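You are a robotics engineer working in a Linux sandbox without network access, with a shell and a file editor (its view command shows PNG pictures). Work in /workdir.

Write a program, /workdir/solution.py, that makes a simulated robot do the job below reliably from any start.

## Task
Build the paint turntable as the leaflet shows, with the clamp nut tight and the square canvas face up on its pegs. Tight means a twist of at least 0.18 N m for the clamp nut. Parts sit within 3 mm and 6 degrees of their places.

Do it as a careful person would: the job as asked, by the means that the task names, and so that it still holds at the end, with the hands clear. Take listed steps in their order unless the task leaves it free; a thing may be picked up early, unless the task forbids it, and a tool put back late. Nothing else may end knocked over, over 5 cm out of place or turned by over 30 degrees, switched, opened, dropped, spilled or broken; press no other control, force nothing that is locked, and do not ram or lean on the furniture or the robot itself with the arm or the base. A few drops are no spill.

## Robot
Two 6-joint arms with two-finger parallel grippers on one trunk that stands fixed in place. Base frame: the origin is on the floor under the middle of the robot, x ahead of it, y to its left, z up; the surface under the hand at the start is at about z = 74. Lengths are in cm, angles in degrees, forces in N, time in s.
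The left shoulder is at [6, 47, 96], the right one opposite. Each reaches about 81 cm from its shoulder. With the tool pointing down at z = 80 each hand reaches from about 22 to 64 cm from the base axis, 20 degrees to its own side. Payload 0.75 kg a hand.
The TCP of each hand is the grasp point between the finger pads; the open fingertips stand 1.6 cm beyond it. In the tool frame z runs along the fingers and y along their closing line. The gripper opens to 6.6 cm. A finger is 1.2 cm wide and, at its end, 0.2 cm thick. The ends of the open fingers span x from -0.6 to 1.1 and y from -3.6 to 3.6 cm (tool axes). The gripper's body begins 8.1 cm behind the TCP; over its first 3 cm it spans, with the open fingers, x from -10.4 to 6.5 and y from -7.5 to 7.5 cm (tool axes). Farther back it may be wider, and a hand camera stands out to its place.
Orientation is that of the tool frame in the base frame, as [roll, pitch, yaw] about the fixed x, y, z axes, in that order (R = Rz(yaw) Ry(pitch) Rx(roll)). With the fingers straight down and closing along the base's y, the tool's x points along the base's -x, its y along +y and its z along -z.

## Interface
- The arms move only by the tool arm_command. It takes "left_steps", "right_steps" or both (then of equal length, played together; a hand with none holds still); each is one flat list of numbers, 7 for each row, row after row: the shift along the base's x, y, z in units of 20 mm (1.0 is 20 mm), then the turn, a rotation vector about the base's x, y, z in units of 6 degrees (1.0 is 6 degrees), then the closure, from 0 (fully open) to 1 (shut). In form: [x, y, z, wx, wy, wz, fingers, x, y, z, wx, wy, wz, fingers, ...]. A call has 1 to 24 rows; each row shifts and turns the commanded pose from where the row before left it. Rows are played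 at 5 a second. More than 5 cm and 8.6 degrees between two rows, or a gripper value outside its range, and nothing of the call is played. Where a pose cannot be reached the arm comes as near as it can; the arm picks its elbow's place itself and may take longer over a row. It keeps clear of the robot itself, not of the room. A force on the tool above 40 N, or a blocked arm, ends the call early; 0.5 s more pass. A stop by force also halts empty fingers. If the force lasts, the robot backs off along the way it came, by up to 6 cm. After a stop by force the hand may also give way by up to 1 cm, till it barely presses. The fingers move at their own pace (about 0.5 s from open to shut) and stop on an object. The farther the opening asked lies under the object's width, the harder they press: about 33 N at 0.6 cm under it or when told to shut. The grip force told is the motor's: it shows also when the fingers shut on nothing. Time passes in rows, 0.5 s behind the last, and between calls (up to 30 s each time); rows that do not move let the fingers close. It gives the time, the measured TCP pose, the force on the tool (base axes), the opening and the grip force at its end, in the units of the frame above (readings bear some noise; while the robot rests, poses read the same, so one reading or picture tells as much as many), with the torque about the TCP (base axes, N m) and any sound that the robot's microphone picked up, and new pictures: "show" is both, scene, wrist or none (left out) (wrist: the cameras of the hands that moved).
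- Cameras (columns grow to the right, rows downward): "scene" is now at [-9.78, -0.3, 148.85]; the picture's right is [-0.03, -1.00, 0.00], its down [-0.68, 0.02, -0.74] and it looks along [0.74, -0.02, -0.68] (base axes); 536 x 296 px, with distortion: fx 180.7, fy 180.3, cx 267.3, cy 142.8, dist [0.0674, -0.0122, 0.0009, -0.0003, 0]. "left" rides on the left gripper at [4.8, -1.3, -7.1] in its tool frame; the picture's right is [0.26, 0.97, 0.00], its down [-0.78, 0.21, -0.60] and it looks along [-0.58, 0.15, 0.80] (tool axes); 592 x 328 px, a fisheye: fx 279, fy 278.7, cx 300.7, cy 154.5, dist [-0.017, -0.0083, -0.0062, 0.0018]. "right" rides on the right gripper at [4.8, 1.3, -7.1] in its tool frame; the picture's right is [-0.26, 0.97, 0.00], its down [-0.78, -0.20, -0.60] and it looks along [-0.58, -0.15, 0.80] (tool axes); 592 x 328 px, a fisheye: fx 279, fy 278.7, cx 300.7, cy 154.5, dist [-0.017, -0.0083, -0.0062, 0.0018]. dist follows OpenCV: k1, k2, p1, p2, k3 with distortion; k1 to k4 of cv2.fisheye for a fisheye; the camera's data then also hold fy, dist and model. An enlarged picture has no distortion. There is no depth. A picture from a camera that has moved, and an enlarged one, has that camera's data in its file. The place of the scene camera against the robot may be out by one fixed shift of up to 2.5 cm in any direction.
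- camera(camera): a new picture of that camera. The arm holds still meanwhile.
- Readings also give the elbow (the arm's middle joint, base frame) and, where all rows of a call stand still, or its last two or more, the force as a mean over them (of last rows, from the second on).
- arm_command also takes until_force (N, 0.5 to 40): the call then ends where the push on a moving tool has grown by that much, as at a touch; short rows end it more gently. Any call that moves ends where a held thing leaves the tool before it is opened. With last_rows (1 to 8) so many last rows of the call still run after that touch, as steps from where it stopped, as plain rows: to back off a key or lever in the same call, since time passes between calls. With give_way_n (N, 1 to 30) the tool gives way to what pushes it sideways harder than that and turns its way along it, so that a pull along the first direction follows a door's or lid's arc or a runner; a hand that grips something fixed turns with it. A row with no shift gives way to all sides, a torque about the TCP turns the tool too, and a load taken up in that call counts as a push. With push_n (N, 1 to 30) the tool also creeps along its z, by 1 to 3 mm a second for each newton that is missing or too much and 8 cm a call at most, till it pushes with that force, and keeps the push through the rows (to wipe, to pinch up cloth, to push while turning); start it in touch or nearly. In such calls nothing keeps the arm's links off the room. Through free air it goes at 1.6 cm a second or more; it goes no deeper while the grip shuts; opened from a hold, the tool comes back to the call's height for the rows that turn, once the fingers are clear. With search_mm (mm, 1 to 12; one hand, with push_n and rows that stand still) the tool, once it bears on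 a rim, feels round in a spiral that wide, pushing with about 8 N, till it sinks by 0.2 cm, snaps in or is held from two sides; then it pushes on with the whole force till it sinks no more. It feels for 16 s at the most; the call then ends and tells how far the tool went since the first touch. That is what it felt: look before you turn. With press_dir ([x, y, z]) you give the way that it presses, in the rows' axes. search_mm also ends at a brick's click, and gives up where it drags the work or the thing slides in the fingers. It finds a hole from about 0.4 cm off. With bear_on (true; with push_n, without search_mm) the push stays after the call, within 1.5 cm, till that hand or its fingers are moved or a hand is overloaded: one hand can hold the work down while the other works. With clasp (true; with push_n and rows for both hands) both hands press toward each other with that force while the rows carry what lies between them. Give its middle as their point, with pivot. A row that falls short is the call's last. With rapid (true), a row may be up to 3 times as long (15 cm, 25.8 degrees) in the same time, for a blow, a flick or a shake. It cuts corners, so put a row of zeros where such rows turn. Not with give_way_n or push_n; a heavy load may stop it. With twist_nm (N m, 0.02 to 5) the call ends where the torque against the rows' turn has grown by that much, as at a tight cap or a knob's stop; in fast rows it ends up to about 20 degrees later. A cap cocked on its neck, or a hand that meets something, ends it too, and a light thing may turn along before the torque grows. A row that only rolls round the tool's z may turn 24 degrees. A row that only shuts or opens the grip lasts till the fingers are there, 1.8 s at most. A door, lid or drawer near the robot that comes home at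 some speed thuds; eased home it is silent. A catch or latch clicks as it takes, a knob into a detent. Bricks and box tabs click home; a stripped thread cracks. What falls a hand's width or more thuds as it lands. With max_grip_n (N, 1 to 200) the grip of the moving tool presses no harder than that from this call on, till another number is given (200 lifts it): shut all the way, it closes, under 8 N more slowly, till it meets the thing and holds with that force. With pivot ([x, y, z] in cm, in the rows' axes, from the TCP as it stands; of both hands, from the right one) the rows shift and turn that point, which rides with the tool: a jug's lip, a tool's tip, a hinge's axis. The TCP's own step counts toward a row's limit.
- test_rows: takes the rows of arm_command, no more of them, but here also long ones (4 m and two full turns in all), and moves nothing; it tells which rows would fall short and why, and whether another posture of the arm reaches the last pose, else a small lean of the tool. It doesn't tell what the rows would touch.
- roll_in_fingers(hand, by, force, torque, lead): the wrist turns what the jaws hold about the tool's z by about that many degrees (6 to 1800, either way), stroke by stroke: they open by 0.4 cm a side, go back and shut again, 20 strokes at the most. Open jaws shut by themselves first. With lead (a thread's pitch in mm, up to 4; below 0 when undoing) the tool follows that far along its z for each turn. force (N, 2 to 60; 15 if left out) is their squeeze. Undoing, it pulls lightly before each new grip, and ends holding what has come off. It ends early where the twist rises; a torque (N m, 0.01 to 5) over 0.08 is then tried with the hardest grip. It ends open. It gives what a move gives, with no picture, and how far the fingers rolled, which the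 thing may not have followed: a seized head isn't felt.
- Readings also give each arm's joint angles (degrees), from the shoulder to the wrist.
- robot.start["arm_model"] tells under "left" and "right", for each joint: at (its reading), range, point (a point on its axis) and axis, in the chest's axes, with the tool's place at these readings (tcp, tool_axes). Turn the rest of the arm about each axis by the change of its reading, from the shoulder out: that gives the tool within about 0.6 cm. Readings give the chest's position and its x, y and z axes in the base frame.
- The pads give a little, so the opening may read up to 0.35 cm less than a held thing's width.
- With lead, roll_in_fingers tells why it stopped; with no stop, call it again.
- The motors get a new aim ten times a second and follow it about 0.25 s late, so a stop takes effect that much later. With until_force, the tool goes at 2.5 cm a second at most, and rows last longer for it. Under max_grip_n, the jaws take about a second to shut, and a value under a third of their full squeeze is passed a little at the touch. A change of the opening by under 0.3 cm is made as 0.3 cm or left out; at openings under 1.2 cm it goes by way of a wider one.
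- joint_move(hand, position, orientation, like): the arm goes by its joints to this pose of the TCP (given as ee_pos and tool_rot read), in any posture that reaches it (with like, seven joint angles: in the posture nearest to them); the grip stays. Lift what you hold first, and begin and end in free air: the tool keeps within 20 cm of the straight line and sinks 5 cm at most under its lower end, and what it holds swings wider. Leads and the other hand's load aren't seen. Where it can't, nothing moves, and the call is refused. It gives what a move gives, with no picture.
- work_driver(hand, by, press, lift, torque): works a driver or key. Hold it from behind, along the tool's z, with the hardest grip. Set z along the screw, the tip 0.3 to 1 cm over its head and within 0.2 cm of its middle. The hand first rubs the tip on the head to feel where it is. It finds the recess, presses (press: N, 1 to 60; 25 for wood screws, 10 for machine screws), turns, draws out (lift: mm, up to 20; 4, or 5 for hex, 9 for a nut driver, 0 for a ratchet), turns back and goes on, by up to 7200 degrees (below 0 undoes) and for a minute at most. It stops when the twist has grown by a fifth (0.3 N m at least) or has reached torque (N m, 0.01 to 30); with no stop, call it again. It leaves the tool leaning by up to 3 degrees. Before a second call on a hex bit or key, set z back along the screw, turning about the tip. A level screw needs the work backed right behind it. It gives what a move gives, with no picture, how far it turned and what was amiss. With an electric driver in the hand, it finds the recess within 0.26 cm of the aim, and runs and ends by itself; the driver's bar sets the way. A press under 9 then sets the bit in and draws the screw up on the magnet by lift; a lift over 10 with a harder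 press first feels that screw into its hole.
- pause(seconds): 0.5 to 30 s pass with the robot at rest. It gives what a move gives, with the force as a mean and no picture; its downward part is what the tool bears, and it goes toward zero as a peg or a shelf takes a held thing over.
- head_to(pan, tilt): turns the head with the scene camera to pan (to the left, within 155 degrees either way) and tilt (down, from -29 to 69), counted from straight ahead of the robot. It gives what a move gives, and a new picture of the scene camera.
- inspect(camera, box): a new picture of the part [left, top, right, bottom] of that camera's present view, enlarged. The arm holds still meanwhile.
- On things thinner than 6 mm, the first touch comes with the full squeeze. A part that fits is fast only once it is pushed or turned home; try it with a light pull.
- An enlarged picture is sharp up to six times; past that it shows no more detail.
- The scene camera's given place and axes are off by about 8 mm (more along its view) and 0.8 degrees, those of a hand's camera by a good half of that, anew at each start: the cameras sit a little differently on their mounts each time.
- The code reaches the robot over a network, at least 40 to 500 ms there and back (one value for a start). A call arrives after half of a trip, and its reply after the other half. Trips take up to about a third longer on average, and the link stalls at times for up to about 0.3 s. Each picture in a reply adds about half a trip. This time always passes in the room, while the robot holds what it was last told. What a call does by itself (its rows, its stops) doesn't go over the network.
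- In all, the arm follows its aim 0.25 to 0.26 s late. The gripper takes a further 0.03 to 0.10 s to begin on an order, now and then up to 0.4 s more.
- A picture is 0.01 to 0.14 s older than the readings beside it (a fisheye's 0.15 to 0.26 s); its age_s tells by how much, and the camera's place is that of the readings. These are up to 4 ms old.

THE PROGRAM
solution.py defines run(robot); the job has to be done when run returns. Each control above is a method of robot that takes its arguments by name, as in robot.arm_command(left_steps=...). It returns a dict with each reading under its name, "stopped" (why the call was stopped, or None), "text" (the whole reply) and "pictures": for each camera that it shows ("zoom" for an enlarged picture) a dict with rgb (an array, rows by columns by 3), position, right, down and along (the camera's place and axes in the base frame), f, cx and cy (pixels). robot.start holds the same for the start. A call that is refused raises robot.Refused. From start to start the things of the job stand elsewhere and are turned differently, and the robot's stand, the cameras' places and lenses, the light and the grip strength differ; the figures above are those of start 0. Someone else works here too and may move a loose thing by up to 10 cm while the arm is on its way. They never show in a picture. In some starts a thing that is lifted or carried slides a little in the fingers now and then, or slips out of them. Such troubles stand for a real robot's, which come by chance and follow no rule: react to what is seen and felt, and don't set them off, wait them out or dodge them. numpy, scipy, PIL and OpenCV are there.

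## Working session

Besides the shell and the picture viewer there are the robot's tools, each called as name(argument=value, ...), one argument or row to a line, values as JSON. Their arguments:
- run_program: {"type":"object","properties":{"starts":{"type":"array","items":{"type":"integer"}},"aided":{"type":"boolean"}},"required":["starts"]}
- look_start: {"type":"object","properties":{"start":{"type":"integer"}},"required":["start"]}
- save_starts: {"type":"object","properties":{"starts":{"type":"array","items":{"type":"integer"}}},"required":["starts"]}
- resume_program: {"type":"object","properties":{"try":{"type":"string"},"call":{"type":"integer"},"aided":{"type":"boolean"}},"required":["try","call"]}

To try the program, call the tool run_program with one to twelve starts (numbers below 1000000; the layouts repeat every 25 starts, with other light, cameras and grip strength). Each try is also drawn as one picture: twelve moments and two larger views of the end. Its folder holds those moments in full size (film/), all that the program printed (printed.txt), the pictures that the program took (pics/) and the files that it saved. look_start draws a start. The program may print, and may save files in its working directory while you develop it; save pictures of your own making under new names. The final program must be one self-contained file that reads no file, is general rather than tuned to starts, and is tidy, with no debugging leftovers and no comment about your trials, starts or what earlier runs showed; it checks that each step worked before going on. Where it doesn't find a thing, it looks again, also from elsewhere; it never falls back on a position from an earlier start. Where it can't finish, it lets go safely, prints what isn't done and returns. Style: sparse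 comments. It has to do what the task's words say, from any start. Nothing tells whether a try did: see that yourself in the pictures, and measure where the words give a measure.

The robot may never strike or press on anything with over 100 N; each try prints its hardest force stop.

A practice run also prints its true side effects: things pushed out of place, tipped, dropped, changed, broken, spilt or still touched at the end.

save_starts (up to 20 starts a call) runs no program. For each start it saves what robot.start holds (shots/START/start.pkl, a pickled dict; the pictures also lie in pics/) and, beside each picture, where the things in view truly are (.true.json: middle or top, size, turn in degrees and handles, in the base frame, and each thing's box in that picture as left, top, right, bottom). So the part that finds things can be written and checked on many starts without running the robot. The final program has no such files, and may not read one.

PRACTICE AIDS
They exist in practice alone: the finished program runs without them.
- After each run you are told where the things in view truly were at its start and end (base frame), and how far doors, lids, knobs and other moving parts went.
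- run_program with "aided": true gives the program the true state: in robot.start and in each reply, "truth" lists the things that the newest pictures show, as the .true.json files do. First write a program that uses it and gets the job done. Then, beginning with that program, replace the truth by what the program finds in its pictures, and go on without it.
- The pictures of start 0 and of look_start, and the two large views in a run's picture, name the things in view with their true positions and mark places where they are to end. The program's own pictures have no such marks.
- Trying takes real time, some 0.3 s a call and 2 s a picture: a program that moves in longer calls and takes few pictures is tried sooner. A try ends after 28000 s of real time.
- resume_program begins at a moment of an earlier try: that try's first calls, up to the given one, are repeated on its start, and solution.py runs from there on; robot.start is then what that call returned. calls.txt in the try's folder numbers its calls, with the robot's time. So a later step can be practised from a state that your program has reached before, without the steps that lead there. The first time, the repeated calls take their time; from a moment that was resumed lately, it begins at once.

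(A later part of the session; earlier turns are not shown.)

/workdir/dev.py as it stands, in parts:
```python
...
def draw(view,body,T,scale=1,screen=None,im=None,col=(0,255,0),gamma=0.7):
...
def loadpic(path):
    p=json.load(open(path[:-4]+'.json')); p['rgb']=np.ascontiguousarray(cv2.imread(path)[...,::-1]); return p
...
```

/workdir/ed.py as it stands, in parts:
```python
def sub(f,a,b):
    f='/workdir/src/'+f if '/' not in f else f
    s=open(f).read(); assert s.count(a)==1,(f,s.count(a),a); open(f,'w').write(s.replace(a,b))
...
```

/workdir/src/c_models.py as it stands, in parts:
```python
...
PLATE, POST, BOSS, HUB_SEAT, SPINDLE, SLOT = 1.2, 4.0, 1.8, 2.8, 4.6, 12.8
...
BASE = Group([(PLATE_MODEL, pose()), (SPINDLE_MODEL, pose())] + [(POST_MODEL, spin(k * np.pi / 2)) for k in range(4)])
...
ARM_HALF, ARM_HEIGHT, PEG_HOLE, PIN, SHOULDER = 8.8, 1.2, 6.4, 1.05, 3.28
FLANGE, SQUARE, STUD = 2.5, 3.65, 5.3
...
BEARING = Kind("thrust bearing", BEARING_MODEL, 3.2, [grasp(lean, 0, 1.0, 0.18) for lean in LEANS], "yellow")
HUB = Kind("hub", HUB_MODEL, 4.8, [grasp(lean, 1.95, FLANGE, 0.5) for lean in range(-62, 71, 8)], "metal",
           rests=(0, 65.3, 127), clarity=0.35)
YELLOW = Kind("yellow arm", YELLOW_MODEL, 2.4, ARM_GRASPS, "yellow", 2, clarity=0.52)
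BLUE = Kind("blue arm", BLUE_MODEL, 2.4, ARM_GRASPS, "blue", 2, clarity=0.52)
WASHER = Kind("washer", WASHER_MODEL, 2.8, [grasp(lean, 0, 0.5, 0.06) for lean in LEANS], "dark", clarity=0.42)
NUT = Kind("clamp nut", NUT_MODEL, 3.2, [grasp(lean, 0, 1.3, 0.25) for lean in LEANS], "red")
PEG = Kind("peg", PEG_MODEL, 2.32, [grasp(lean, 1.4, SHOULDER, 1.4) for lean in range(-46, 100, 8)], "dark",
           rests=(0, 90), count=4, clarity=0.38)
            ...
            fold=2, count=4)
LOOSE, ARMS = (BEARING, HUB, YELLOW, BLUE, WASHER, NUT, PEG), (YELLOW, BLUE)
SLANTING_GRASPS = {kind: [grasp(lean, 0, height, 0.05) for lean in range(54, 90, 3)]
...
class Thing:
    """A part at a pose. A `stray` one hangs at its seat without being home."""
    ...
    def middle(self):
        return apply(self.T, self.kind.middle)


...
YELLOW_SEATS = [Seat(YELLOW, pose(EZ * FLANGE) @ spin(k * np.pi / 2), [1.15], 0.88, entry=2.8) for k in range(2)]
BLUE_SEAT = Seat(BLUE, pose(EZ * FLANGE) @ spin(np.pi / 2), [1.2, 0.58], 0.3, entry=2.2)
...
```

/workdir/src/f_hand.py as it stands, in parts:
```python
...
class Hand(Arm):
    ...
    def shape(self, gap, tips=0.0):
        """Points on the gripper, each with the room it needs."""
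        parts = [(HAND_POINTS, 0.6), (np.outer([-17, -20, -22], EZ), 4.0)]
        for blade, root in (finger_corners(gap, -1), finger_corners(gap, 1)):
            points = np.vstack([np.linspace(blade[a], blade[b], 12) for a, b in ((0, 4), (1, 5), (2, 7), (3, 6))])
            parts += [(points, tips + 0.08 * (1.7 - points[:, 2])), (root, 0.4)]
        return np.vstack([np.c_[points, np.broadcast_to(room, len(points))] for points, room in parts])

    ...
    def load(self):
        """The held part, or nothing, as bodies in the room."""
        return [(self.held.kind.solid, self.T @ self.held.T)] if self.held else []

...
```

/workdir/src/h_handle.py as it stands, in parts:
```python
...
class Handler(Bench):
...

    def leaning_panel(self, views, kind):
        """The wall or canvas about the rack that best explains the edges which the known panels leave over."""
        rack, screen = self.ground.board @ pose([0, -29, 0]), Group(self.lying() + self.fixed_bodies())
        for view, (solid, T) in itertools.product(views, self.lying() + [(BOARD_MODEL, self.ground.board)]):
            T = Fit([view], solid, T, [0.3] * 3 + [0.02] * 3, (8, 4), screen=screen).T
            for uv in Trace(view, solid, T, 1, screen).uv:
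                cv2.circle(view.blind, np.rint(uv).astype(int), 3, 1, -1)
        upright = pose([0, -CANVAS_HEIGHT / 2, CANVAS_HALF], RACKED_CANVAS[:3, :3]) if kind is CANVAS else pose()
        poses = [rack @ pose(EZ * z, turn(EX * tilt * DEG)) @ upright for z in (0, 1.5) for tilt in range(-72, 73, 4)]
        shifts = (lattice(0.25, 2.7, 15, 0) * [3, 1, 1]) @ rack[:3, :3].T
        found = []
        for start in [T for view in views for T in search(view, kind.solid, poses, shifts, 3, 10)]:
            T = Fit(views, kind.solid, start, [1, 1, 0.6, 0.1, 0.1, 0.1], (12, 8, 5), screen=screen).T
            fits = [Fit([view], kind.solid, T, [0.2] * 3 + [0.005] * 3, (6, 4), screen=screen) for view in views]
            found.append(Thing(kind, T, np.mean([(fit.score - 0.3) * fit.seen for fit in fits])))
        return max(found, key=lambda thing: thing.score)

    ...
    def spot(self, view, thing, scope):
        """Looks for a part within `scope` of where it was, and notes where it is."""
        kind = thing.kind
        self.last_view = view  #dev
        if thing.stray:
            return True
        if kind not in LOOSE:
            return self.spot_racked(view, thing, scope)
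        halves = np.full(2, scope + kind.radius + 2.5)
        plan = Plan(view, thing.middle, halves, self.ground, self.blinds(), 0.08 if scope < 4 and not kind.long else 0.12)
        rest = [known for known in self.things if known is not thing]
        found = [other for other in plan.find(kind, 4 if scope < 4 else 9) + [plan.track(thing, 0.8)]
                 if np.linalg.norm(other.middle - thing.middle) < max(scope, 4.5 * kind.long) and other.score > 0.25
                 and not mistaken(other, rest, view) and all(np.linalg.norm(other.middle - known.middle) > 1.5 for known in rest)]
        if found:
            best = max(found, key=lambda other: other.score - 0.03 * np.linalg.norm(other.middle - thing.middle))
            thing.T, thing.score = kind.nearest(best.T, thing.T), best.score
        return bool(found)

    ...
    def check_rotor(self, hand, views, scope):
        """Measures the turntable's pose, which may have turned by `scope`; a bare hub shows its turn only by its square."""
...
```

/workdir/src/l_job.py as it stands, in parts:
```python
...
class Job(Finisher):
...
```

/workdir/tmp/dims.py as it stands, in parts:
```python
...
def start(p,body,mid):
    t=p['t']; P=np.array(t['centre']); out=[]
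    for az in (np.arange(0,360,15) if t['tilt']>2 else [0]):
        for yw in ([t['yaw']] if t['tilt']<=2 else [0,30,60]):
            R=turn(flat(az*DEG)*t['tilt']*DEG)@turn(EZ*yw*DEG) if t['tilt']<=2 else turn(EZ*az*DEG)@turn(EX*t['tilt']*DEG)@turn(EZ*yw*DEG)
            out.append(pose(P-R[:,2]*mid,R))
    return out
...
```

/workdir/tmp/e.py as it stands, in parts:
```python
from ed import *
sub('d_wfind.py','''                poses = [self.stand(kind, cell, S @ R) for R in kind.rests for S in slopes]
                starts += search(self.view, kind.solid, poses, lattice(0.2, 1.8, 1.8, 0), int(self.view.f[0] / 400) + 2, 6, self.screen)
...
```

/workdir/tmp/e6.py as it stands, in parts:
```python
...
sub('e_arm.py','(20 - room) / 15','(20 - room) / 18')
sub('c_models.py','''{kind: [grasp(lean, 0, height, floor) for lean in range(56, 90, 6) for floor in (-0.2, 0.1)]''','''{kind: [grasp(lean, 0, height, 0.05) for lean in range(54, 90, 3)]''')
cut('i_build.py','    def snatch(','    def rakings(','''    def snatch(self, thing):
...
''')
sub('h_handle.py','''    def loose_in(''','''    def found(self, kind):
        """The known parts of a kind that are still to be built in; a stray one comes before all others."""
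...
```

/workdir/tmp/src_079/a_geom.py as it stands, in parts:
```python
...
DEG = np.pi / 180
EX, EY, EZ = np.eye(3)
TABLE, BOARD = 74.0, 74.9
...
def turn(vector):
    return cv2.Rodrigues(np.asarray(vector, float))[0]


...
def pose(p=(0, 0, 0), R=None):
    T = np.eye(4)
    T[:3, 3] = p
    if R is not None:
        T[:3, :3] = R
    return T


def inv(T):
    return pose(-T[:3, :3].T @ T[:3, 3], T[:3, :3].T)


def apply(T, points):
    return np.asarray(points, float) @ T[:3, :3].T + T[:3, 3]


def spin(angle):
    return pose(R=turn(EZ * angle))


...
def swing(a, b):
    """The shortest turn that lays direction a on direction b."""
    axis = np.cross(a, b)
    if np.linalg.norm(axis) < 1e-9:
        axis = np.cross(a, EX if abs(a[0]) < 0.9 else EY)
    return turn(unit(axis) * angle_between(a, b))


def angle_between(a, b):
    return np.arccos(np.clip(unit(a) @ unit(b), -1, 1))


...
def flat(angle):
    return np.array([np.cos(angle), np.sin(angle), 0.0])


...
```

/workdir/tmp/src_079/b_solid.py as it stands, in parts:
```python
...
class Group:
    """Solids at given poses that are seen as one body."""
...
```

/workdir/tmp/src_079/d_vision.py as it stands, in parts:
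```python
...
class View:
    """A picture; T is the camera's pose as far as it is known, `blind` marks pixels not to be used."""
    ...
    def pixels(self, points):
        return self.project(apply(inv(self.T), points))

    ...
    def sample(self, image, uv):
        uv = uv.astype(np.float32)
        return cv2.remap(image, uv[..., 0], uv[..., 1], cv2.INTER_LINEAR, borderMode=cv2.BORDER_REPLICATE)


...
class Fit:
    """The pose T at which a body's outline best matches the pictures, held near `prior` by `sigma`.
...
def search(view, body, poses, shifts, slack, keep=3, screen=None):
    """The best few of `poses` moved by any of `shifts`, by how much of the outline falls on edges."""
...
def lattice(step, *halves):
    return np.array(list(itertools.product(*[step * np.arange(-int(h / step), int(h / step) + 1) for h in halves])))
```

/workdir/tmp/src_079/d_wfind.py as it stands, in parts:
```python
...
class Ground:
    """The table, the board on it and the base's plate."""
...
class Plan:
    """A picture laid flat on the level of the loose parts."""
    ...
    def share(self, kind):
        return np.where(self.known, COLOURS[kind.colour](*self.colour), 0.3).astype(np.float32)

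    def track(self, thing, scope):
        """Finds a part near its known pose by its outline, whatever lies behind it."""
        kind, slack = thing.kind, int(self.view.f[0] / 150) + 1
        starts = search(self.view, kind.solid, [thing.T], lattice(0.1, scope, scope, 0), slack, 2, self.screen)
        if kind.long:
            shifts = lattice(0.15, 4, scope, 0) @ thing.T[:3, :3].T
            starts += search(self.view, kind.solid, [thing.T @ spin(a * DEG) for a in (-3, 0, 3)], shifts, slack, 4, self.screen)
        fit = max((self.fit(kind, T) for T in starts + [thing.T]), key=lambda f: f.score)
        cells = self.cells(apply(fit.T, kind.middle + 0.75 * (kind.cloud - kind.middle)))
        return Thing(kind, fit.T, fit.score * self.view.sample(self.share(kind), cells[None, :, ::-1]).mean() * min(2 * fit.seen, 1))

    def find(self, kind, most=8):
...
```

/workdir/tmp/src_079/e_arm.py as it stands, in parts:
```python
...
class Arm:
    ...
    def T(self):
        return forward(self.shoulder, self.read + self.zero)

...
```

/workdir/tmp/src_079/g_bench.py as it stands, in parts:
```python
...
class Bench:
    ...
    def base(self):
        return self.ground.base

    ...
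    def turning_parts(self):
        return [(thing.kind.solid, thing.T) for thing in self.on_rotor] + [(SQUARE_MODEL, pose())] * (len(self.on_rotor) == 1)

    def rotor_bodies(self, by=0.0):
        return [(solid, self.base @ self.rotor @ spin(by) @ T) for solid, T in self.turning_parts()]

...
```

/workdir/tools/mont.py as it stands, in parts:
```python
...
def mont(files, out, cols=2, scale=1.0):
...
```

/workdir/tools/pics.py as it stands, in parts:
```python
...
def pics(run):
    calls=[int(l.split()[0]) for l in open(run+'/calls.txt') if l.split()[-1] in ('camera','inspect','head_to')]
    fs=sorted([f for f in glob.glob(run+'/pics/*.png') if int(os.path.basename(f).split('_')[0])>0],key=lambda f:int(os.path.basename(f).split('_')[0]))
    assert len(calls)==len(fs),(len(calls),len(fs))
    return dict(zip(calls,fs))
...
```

```bash
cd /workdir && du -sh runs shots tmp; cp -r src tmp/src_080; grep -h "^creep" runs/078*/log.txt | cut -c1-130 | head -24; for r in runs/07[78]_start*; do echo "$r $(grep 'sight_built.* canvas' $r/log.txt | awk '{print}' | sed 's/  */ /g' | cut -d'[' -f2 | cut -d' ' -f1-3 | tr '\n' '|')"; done
```

```text
19G	runs
48M	shots
753M	tmp
creep [ 0.07 -0.11 -0.  ] 0.98 [([45.9, -9.2, 84.4], -179.0, 0)]
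creep [ 0.07 -0.11 -0.  ] 0.98 [([45.9, -9.2, 84.4], -179.0, 0)]
creep [ 0.07 -0.11 -0.  ] 0.97 [([45.9, -9.2, 84.4], -179.0, 0)]
creep [ 0.07 -0.11 -0.  ] 0.97 [([45.9, -9.2, 84.4], -179.0, 0)]
creep [ 0.07 -0.11 -0.  ] 0.97 [([45.9, -9.2, 84.4], -179.0, 0)]
creep [ 0.07 -0.11 -0.  ] 0.97 [([45.9, -9.2, 84.4], -179.0, 0)]
creep [ 0.07 -0.09 -0.  ] 0.98 [([45.9, -9.1, 84.4], -179.0, 0)]
creep [ 0.08 -0.03 -0.  ] 0.98 [([45.9, -9.1, 84.4], -179.0, 0)]
creep [ 0.08 -0.03 -0.  ] 0.98 [([45.9, -9.1, 84.4], -179.0, 0)]
creep [ 0.08 -0.14 -0.  ] 0.97 [([55.8, -4.2, 84.4], 178.0, 0)]
creep [ 0.07 -0.14 -0.  ] 0.97 [([55.8, -4.2, 84.4], 178.0, 0)]
creep [ 0.09 -0.14 -0.  ] 0.97 [([55.8, -4.2, 84.4], 178.0, 0)]
creep [ 0.07 -0.14 -0.  ] 0.97 [([55.8, -4.2, 84.4], 178.0, 0)]
creep [ 0.06 -0.14 -0.  ] 0.97 [([55.8, -4.2, 84.4], 178.0, 0)]
creep [ 0.09 -0.14 -0.  ] 0.96 [([55.8, -4.2, 84.4], 178.0, 0)]
creep [ 0.06 -0.14 -0.  ] 0.97 [([55.8, -4.2, 84.4], 178.0, 0)]
creep [ 0.03 -0.14 -0.  ] 0.96 [([55.8, -4.2, 84.4], 178.0, 0)]
creep [ 0.07 -0.01 -0.  ] 0.96 [([55.8, -4.1, 84.4], 178.0, 0)]
creep [ 0.07 -0.01 -0.  ] 0.97 [([55.8, -4.1, 84.4], 178.0, 0)]
creep [-0.   -0.01 -0.  ] 0.97 [([50.8, -4.1, 84.4], -180.0, 0)]
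creep [-0.01 -0.09 -0.  ] 0.98 [([45.8, -9.1, 84.4], 178.0, 0)]
creep [-0.02 -0.06 -0.  ] 0.97 [([45.8, -9.1, 84.4], 178.0, 0)]
creep [-0.02 -0.09 -0.  ] 0.98 [([45.8, -9.1, 84.4], 178.0, 0)]
creep [-0.19 -0.03 -0.  ] 0.95 [([45.6, -9.1, 84.4], -179.0, 0)]
runs/077_start25  0.01 -0.09|-0.01 -0.1 -0.02|-0.04 -0.11 -0.03|
runs/077_start26  0.12 -0.08| 0.13 -0.09|-0.02 -0.09 0.06|
runs/077_start34  0.04 -0.02|-0. -0.03 -0.05|-0.02 -0.02 -0.03|
runs/077_start39 -0.03 -0.13 -0.07|-0.02 -0.13 -0.04|-0.02 -0.12 -0.03|
runs/077_start55  0.03 -0.04| 0.01 -0.02|-0.02 0.01 0.|
runs/077_start78  0.11 -0.18|-0.04 0.12 -0.1|-0.04 0.11 -0.07|-0.18 0.2 -0.06|
runs/078_start51  0.11 -0.1| 0.08 -0.11| 0.19 -0.05|
runs/078_start52  0.02 -0.14| 0.01 -0.14| 0.04 -0.01|
runs/078_start62 -0.01 -0.01 -0.07|-0. -0.02 -0.04|-0. -0.02 -0.04|
runs/078_start65 -0. -0.04 -0.07|-0.01 -0.05 -0.02|-0.18 -0.06 0.08|
runs/078_start67 -0.08 -0.04 -0.14|-0.18 -0.04 -0.01|-0.18 -0.04 -0.02|
runs/078_start85 -0.05 -0.03 -0.1|-0.05 -0.01 -0.06|-0.08 0.02 -0.03|
```

```bash
cd /workdir && python - <<'E'
from ed import *
sub('h_handle.py','''        if thing.stray:
            return True
''','''        if thing.stray:
            if kind in THREADED:
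                fit = self.fit_on_rotor([view], kind, [thing.T], lattice(0.1, 0.5, 0.5, 0.25))
                thing.T = fit.T if fit.score > 0.35 else thing.T
            return True
''')
sub('h_handle.py','''    def leaning_panel(self, views, kind):''','''    def fit_on_rotor(self, views, kind, poses, shifts):
        """The best fit of a part that lies on the turntable, starting from any of the poses and shifts."""
        screen, focus = Group(self.rotor_bodies()), views[0].f[0]
        starts = search(views[0], kind.solid, poses, shifts, int(focus / 200) + 1, 4, screen)
        return max((Fit(views, kind.solid, T, [0.3, 0.3, 0.1, 0.15, 0.15, 0.15], (int(focus / 100) + 4, 4), screen=screen) for T in starts),
                   key=lambda f: f.score)

    def fallen_in(self, view, kind):
        """A part that has missed the stud, and leans on it or lies beside it on the arms."""
        deck, found = apply(self.base @ self.rotor, EZ * (FLANGE + ARM_HEIGHT)), []
        plan = Plan(view, deck, np.full(2, 16), self.ground, Group([]))
        for tilt in np.array([0, 20, 35, 50, 62, 74]) * DEG:
            poses = [pose(deck + EZ * kind.radius * np.sin(tilt) + 0.6 * flat(a), swing(EZ, np.cos(tilt) * EZ + np.sin(tilt) * flat(a)))
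                     for a in np.arange(0, 360, 12 if tilt else 360) * DEG]
            fit = self.fit_on_rotor([view], kind, poses, lattice(0.12, *[0.9 if tilt else 4.5] * 2, 0))
            found.append(Thing(kind, fit.T, fit.score * plan.filling(kind, fit.T) * min(2 * fit.seen, 1), True))
        print('fallen', [(round(t.score, 2), t.middle, round(angle_between(t.T[:3, 2], EZ) / DEG)) for t in found])  #dev
        return max(found, key=lambda thing: thing.score)

    def leaning_panel(self, views, kind):''')
sub('d_wfind.py','''        cells = self.cells(apply(fit.T, kind.middle + 0.75 * (kind.cloud - kind.middle)))
        return Thing(kind, fit.T, fit.score * self.view.sample(self.share(kind), cells[None, :, ::-1]).mean() * min(2 * fit.seen, 1))
''','''        return Thing(kind, fit.T, fit.score * self.filling(kind, fit.T) * min(2 * fit.seen, 1))

    def filling(self, kind, T):
        """How much of a part at T shows its colour."""
        cells = self.cells(apply(T, kind.middle + 0.75 * (kind.cloud - kind.middle)))
        return self.view.sample(self.share(kind), cells[None, :, ::-1]).mean()
''')
sub('c_models.py','LOOSE, ARMS = (BEARING, HUB, YELLOW, BLUE, WASHER, NUT, PEG), (YELLOW, BLUE)','LOOSE, ARMS, THREADED = (BEARING, HUB, YELLOW, BLUE, WASHER, NUT, PEG), (YELLOW, BLUE), (WASHER, NUT)')
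E
cat > tmp/fal.py <<'E'
from dev import *
from tools.pics import pics
import time
class R: start=pickle.load(open(sorted(glob.glob('shots/*/start.pkl'))[0],'rb'))
def placed(run,n,wide,bx,by,yaw):
    p=pics(run); b=Job(R); b.ground=Ground(pose([bx,by,BOARD])); b.anchor=b.base; b.rotor=pose(EZ*HUB_SEAT)@spin(yaw*DEG)
    b.on_rotor=[Thing(HUB,pose()),Thing(YELLOW,YELLOW_SEATS[0].T),Thing(BLUE,BLUE_SEAT.T)]
    w=View(loadpic(p[wide])); v=View(loadpic(p[n]))
    full=Group(BASE.members+[(s,b.rotor@T) for s,T in b.turning_parts()]); eye=pose(w.T[:3,3])
    poses=[eye@pose(R=turn(x))@inv(eye)@b.base for x in lattice(3*DEG,*[6.1*DEG]*3)]
    f=max((Fit([w],full,T,[2]*3+[0.05]*3,(14,6,3)) for T in search(w,full,poses,lattice(0.6,1.8,1.8,1.8),5,12)),key=lambda f:f.score)
    v.T=b.base@inv(f.T)@v.T; w.T=b.base@inv(f.T)@w.T; print(run,n,'placed %.2f'%f.score)
    b.check_rotor(b.left,[w,v],10*DEG)
    return b,v
ims=[]
for run,n,wide,bx,by,yaw in (('runs/080_start101',339,338,45.8,-9,12),('runs/080_start101',349,349,45.8,-9,12),('runs/080_start101',357,356,45.8,-9,12),('runs/080_start48',348,348,50.8,-4,44),('runs/080_start48',356,355,50.8,-4,44)):
    b,v=placed(run,n,wide,bx,by,yaw); t0=time.time(); t=b.fallen_in(v,WASHER); print('   ->',t.middle,t.T[:3,2],'%.2f'%t.score,'%.1fs'%(time.time()-t0))
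    s=1 if v.rgb.shape[0]>400 else 4
    im=draw(v,WASHER.solid,t.T,s); im=draw(v,Group(b.turning_parts()),b.base@b.rotor,s,im=im,col=(255,255,0))
    if s>1:
        u=(v.pixels(t.middle[None])[0]*s).astype(int); im=cv2.getRectSubPix(im,(592,592),tuple(map(float,u)))
    ims.append(im)
mont(ims,'tmp/m.png',3,0.7)
E
timeout 280 python -u - < tmp/fal.py 2>&1 | cut -c1-330
```

```text
runs/080_start101 339 placed 0.52
fallen [(np.float64(0.0), array([45.96, -9.03, 81.64]), 4), (np.float64(0.0), array([45.84, -9.1 , 82.15]), 24), (np.float64(0.0), array([46.13, -9.11, 82.66]), 44), (np.float64(0.0), array([46.03, -9.07, 82.72]), 51), (np.float64(0.01), array([46.22, -9.13, 82.79]), 65), (np.float64(0.0), array([44.84, -9.29, 82.68]), 80)]
   -> [46.22 -9.13 82.79] [ 0.87 -0.26  0.43] 0.01 1.8s
runs/080_start101 349 placed 0.64
fallen [(np.float64(0.16), array([45.7 , -9.09, 81.65]), 9), (np.float64(0.17), array([45.52, -9.23, 82.11]), 18), (np.float64(0.16), array([45.49, -9.24, 82.33]), 48), (np.float64(0.37), array([45.99, -9.1 , 82.8 ]), 51), (np.float64(0.54), array([46.28, -9.1 , 82.71]), 74), (np.float64(0.66), array([46.15, -9.11, 82.8 ]), 78)]
   -> [46.15 -9.11 82.8 ] [ 0.95 -0.21  0.21] 0.66 1.8s
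runs/080_start101 357 placed 0.65
fallen [(np.float64(0.03), array([45.44, -8.63, 81.64]), 7), (np.float64(0.07), array([45.71, -8.45, 82.04]), 20), (np.float64(0.06), array([45.56, -8.34, 82.37]), 32), (np.float64(0.19), array([45.81, -8.83, 82.64]), 52), (np.float64(0.65), array([46.23, -9.04, 82.72]), 66), (np.float64(0.43), array([46.11, -8.93, 82.87]), 67)]
   -> [46.23 -9.04 82.72] [ 0.87 -0.27  0.41] 0.65 1.9s
runs/080_start48 348 placed 0.69
fallen [(np.float64(0.2), array([50.66, -4.2 , 81.58]), 7), (np.float64(0.18), array([50.63, -4.17, 82.04]), 25), (np.float64(0.18), array([50.45, -4.3 , 82.41]), 31), (np.float64(0.47), array([51.02, -4.4 , 82.71]), 56), (np.float64(0.61), array([51.25, -4.46, 82.62]), 66), (np.float64(0.19), array([51.76, -4.26, 82.8 ]), 78)]
   -> [51.25 -4.46 82.62] [ 0.68 -0.62  0.4 ] 0.61 1.3s
runs/080_start48 356 placed 0.73
fallen [(np.float64(0.12), array([50.9 , -4.39, 81.69]), 2), (np.float64(0.19), array([51.32, -4.79, 82.2 ]), 19), (np.float64(0.31), array([51.09, -4.43, 82.35]), 33), (np.float64(0.16), array([52.29, -4.16, 82.66]), 49), (np.float64(0.68), array([51.2 , -4.53, 82.74]), 66), (np.float64(0.47), array([51.06, -4.4 , 82.88]), 68)]
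   -> [51.2  -4.53 82.74] [ 0.66 -0.63  0.4 ] 0.68 1.8s
```

View /workdir/tmp/m.png

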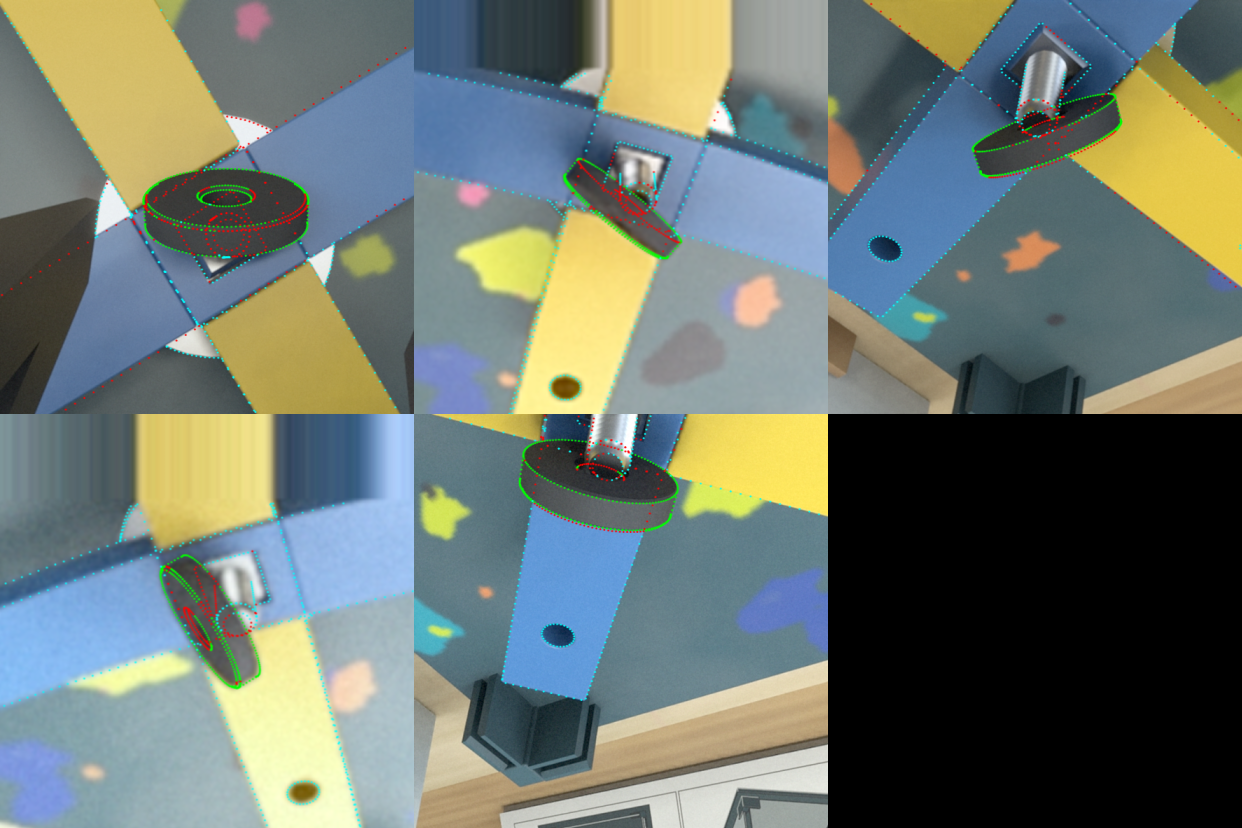

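```bash
cd /workdir && ls src tmp | head -100 && wc -l src/*.py && du -sh runs
```

```text
src:
a_geom.py
b_solid.py
c_models.py
d_vision.py
d_wfind.py
e_arm.py
f_hand.py
g_bench.py
h_handle.py
i_build.py
j_nut.py
k_panels.py
l_job.py

tmp:
a1.py
a2.py
a3.py
a4.py
a5.py
a6.py
a7.py
a8.py
a9.py
b4.py
basefit.py
basefit2.py
basefit3.py
bobs.pkl
bobs2.pkl
bobs3.pkl
brief.py
can.py
col.py
cr.py
cr2.py
creep.py
det.py
dims.py
e.py
e1.py
e1.txt
e2.py
e2.txt
e3.py
e4.py
e5.py
e6.py
endg.py
err.py
err0.pkl
err1.pkl
err2.py
err3.pkl
err4.pkl
fal.py
fing.py
fing2.py
fing3.py
fing4.py
fobs.pkl
fr.py
fr1.py
fr2.py
fr3.py
fr4.py
fr5.py
g.py
gripper.pkl
h1.py
h2.py
h3.py
h4.py
h5.py
hold.py
id.py
id2.py
id3.py
leaf.py
leafT.pkl
m.jpg
m.png
m1.png
m2.png
mask.py
mem.txt
mon.txt
obst.py
p1.py
p1a.txt
p1b.txt
p2.py
replay.py
rev.py
rev2.py
rt.py
rt1.txt
rt2.txt
rt3.py
   112 src/a_geom.py
   169 src/b_solid.py
   202 src/c_models.py
   170 src/d_vision.py
   176 src/d_wfind.py
   213 src/e_arm.py
   106 src/f_hand.py
   211 src/g_bench.py
   396 src/h_handle.py
   344 src/i_build.py
   138 src/j_nut.py
   175 src/k_panels.py
   197 src/l_job.py
  2609 total
19G	runs
```

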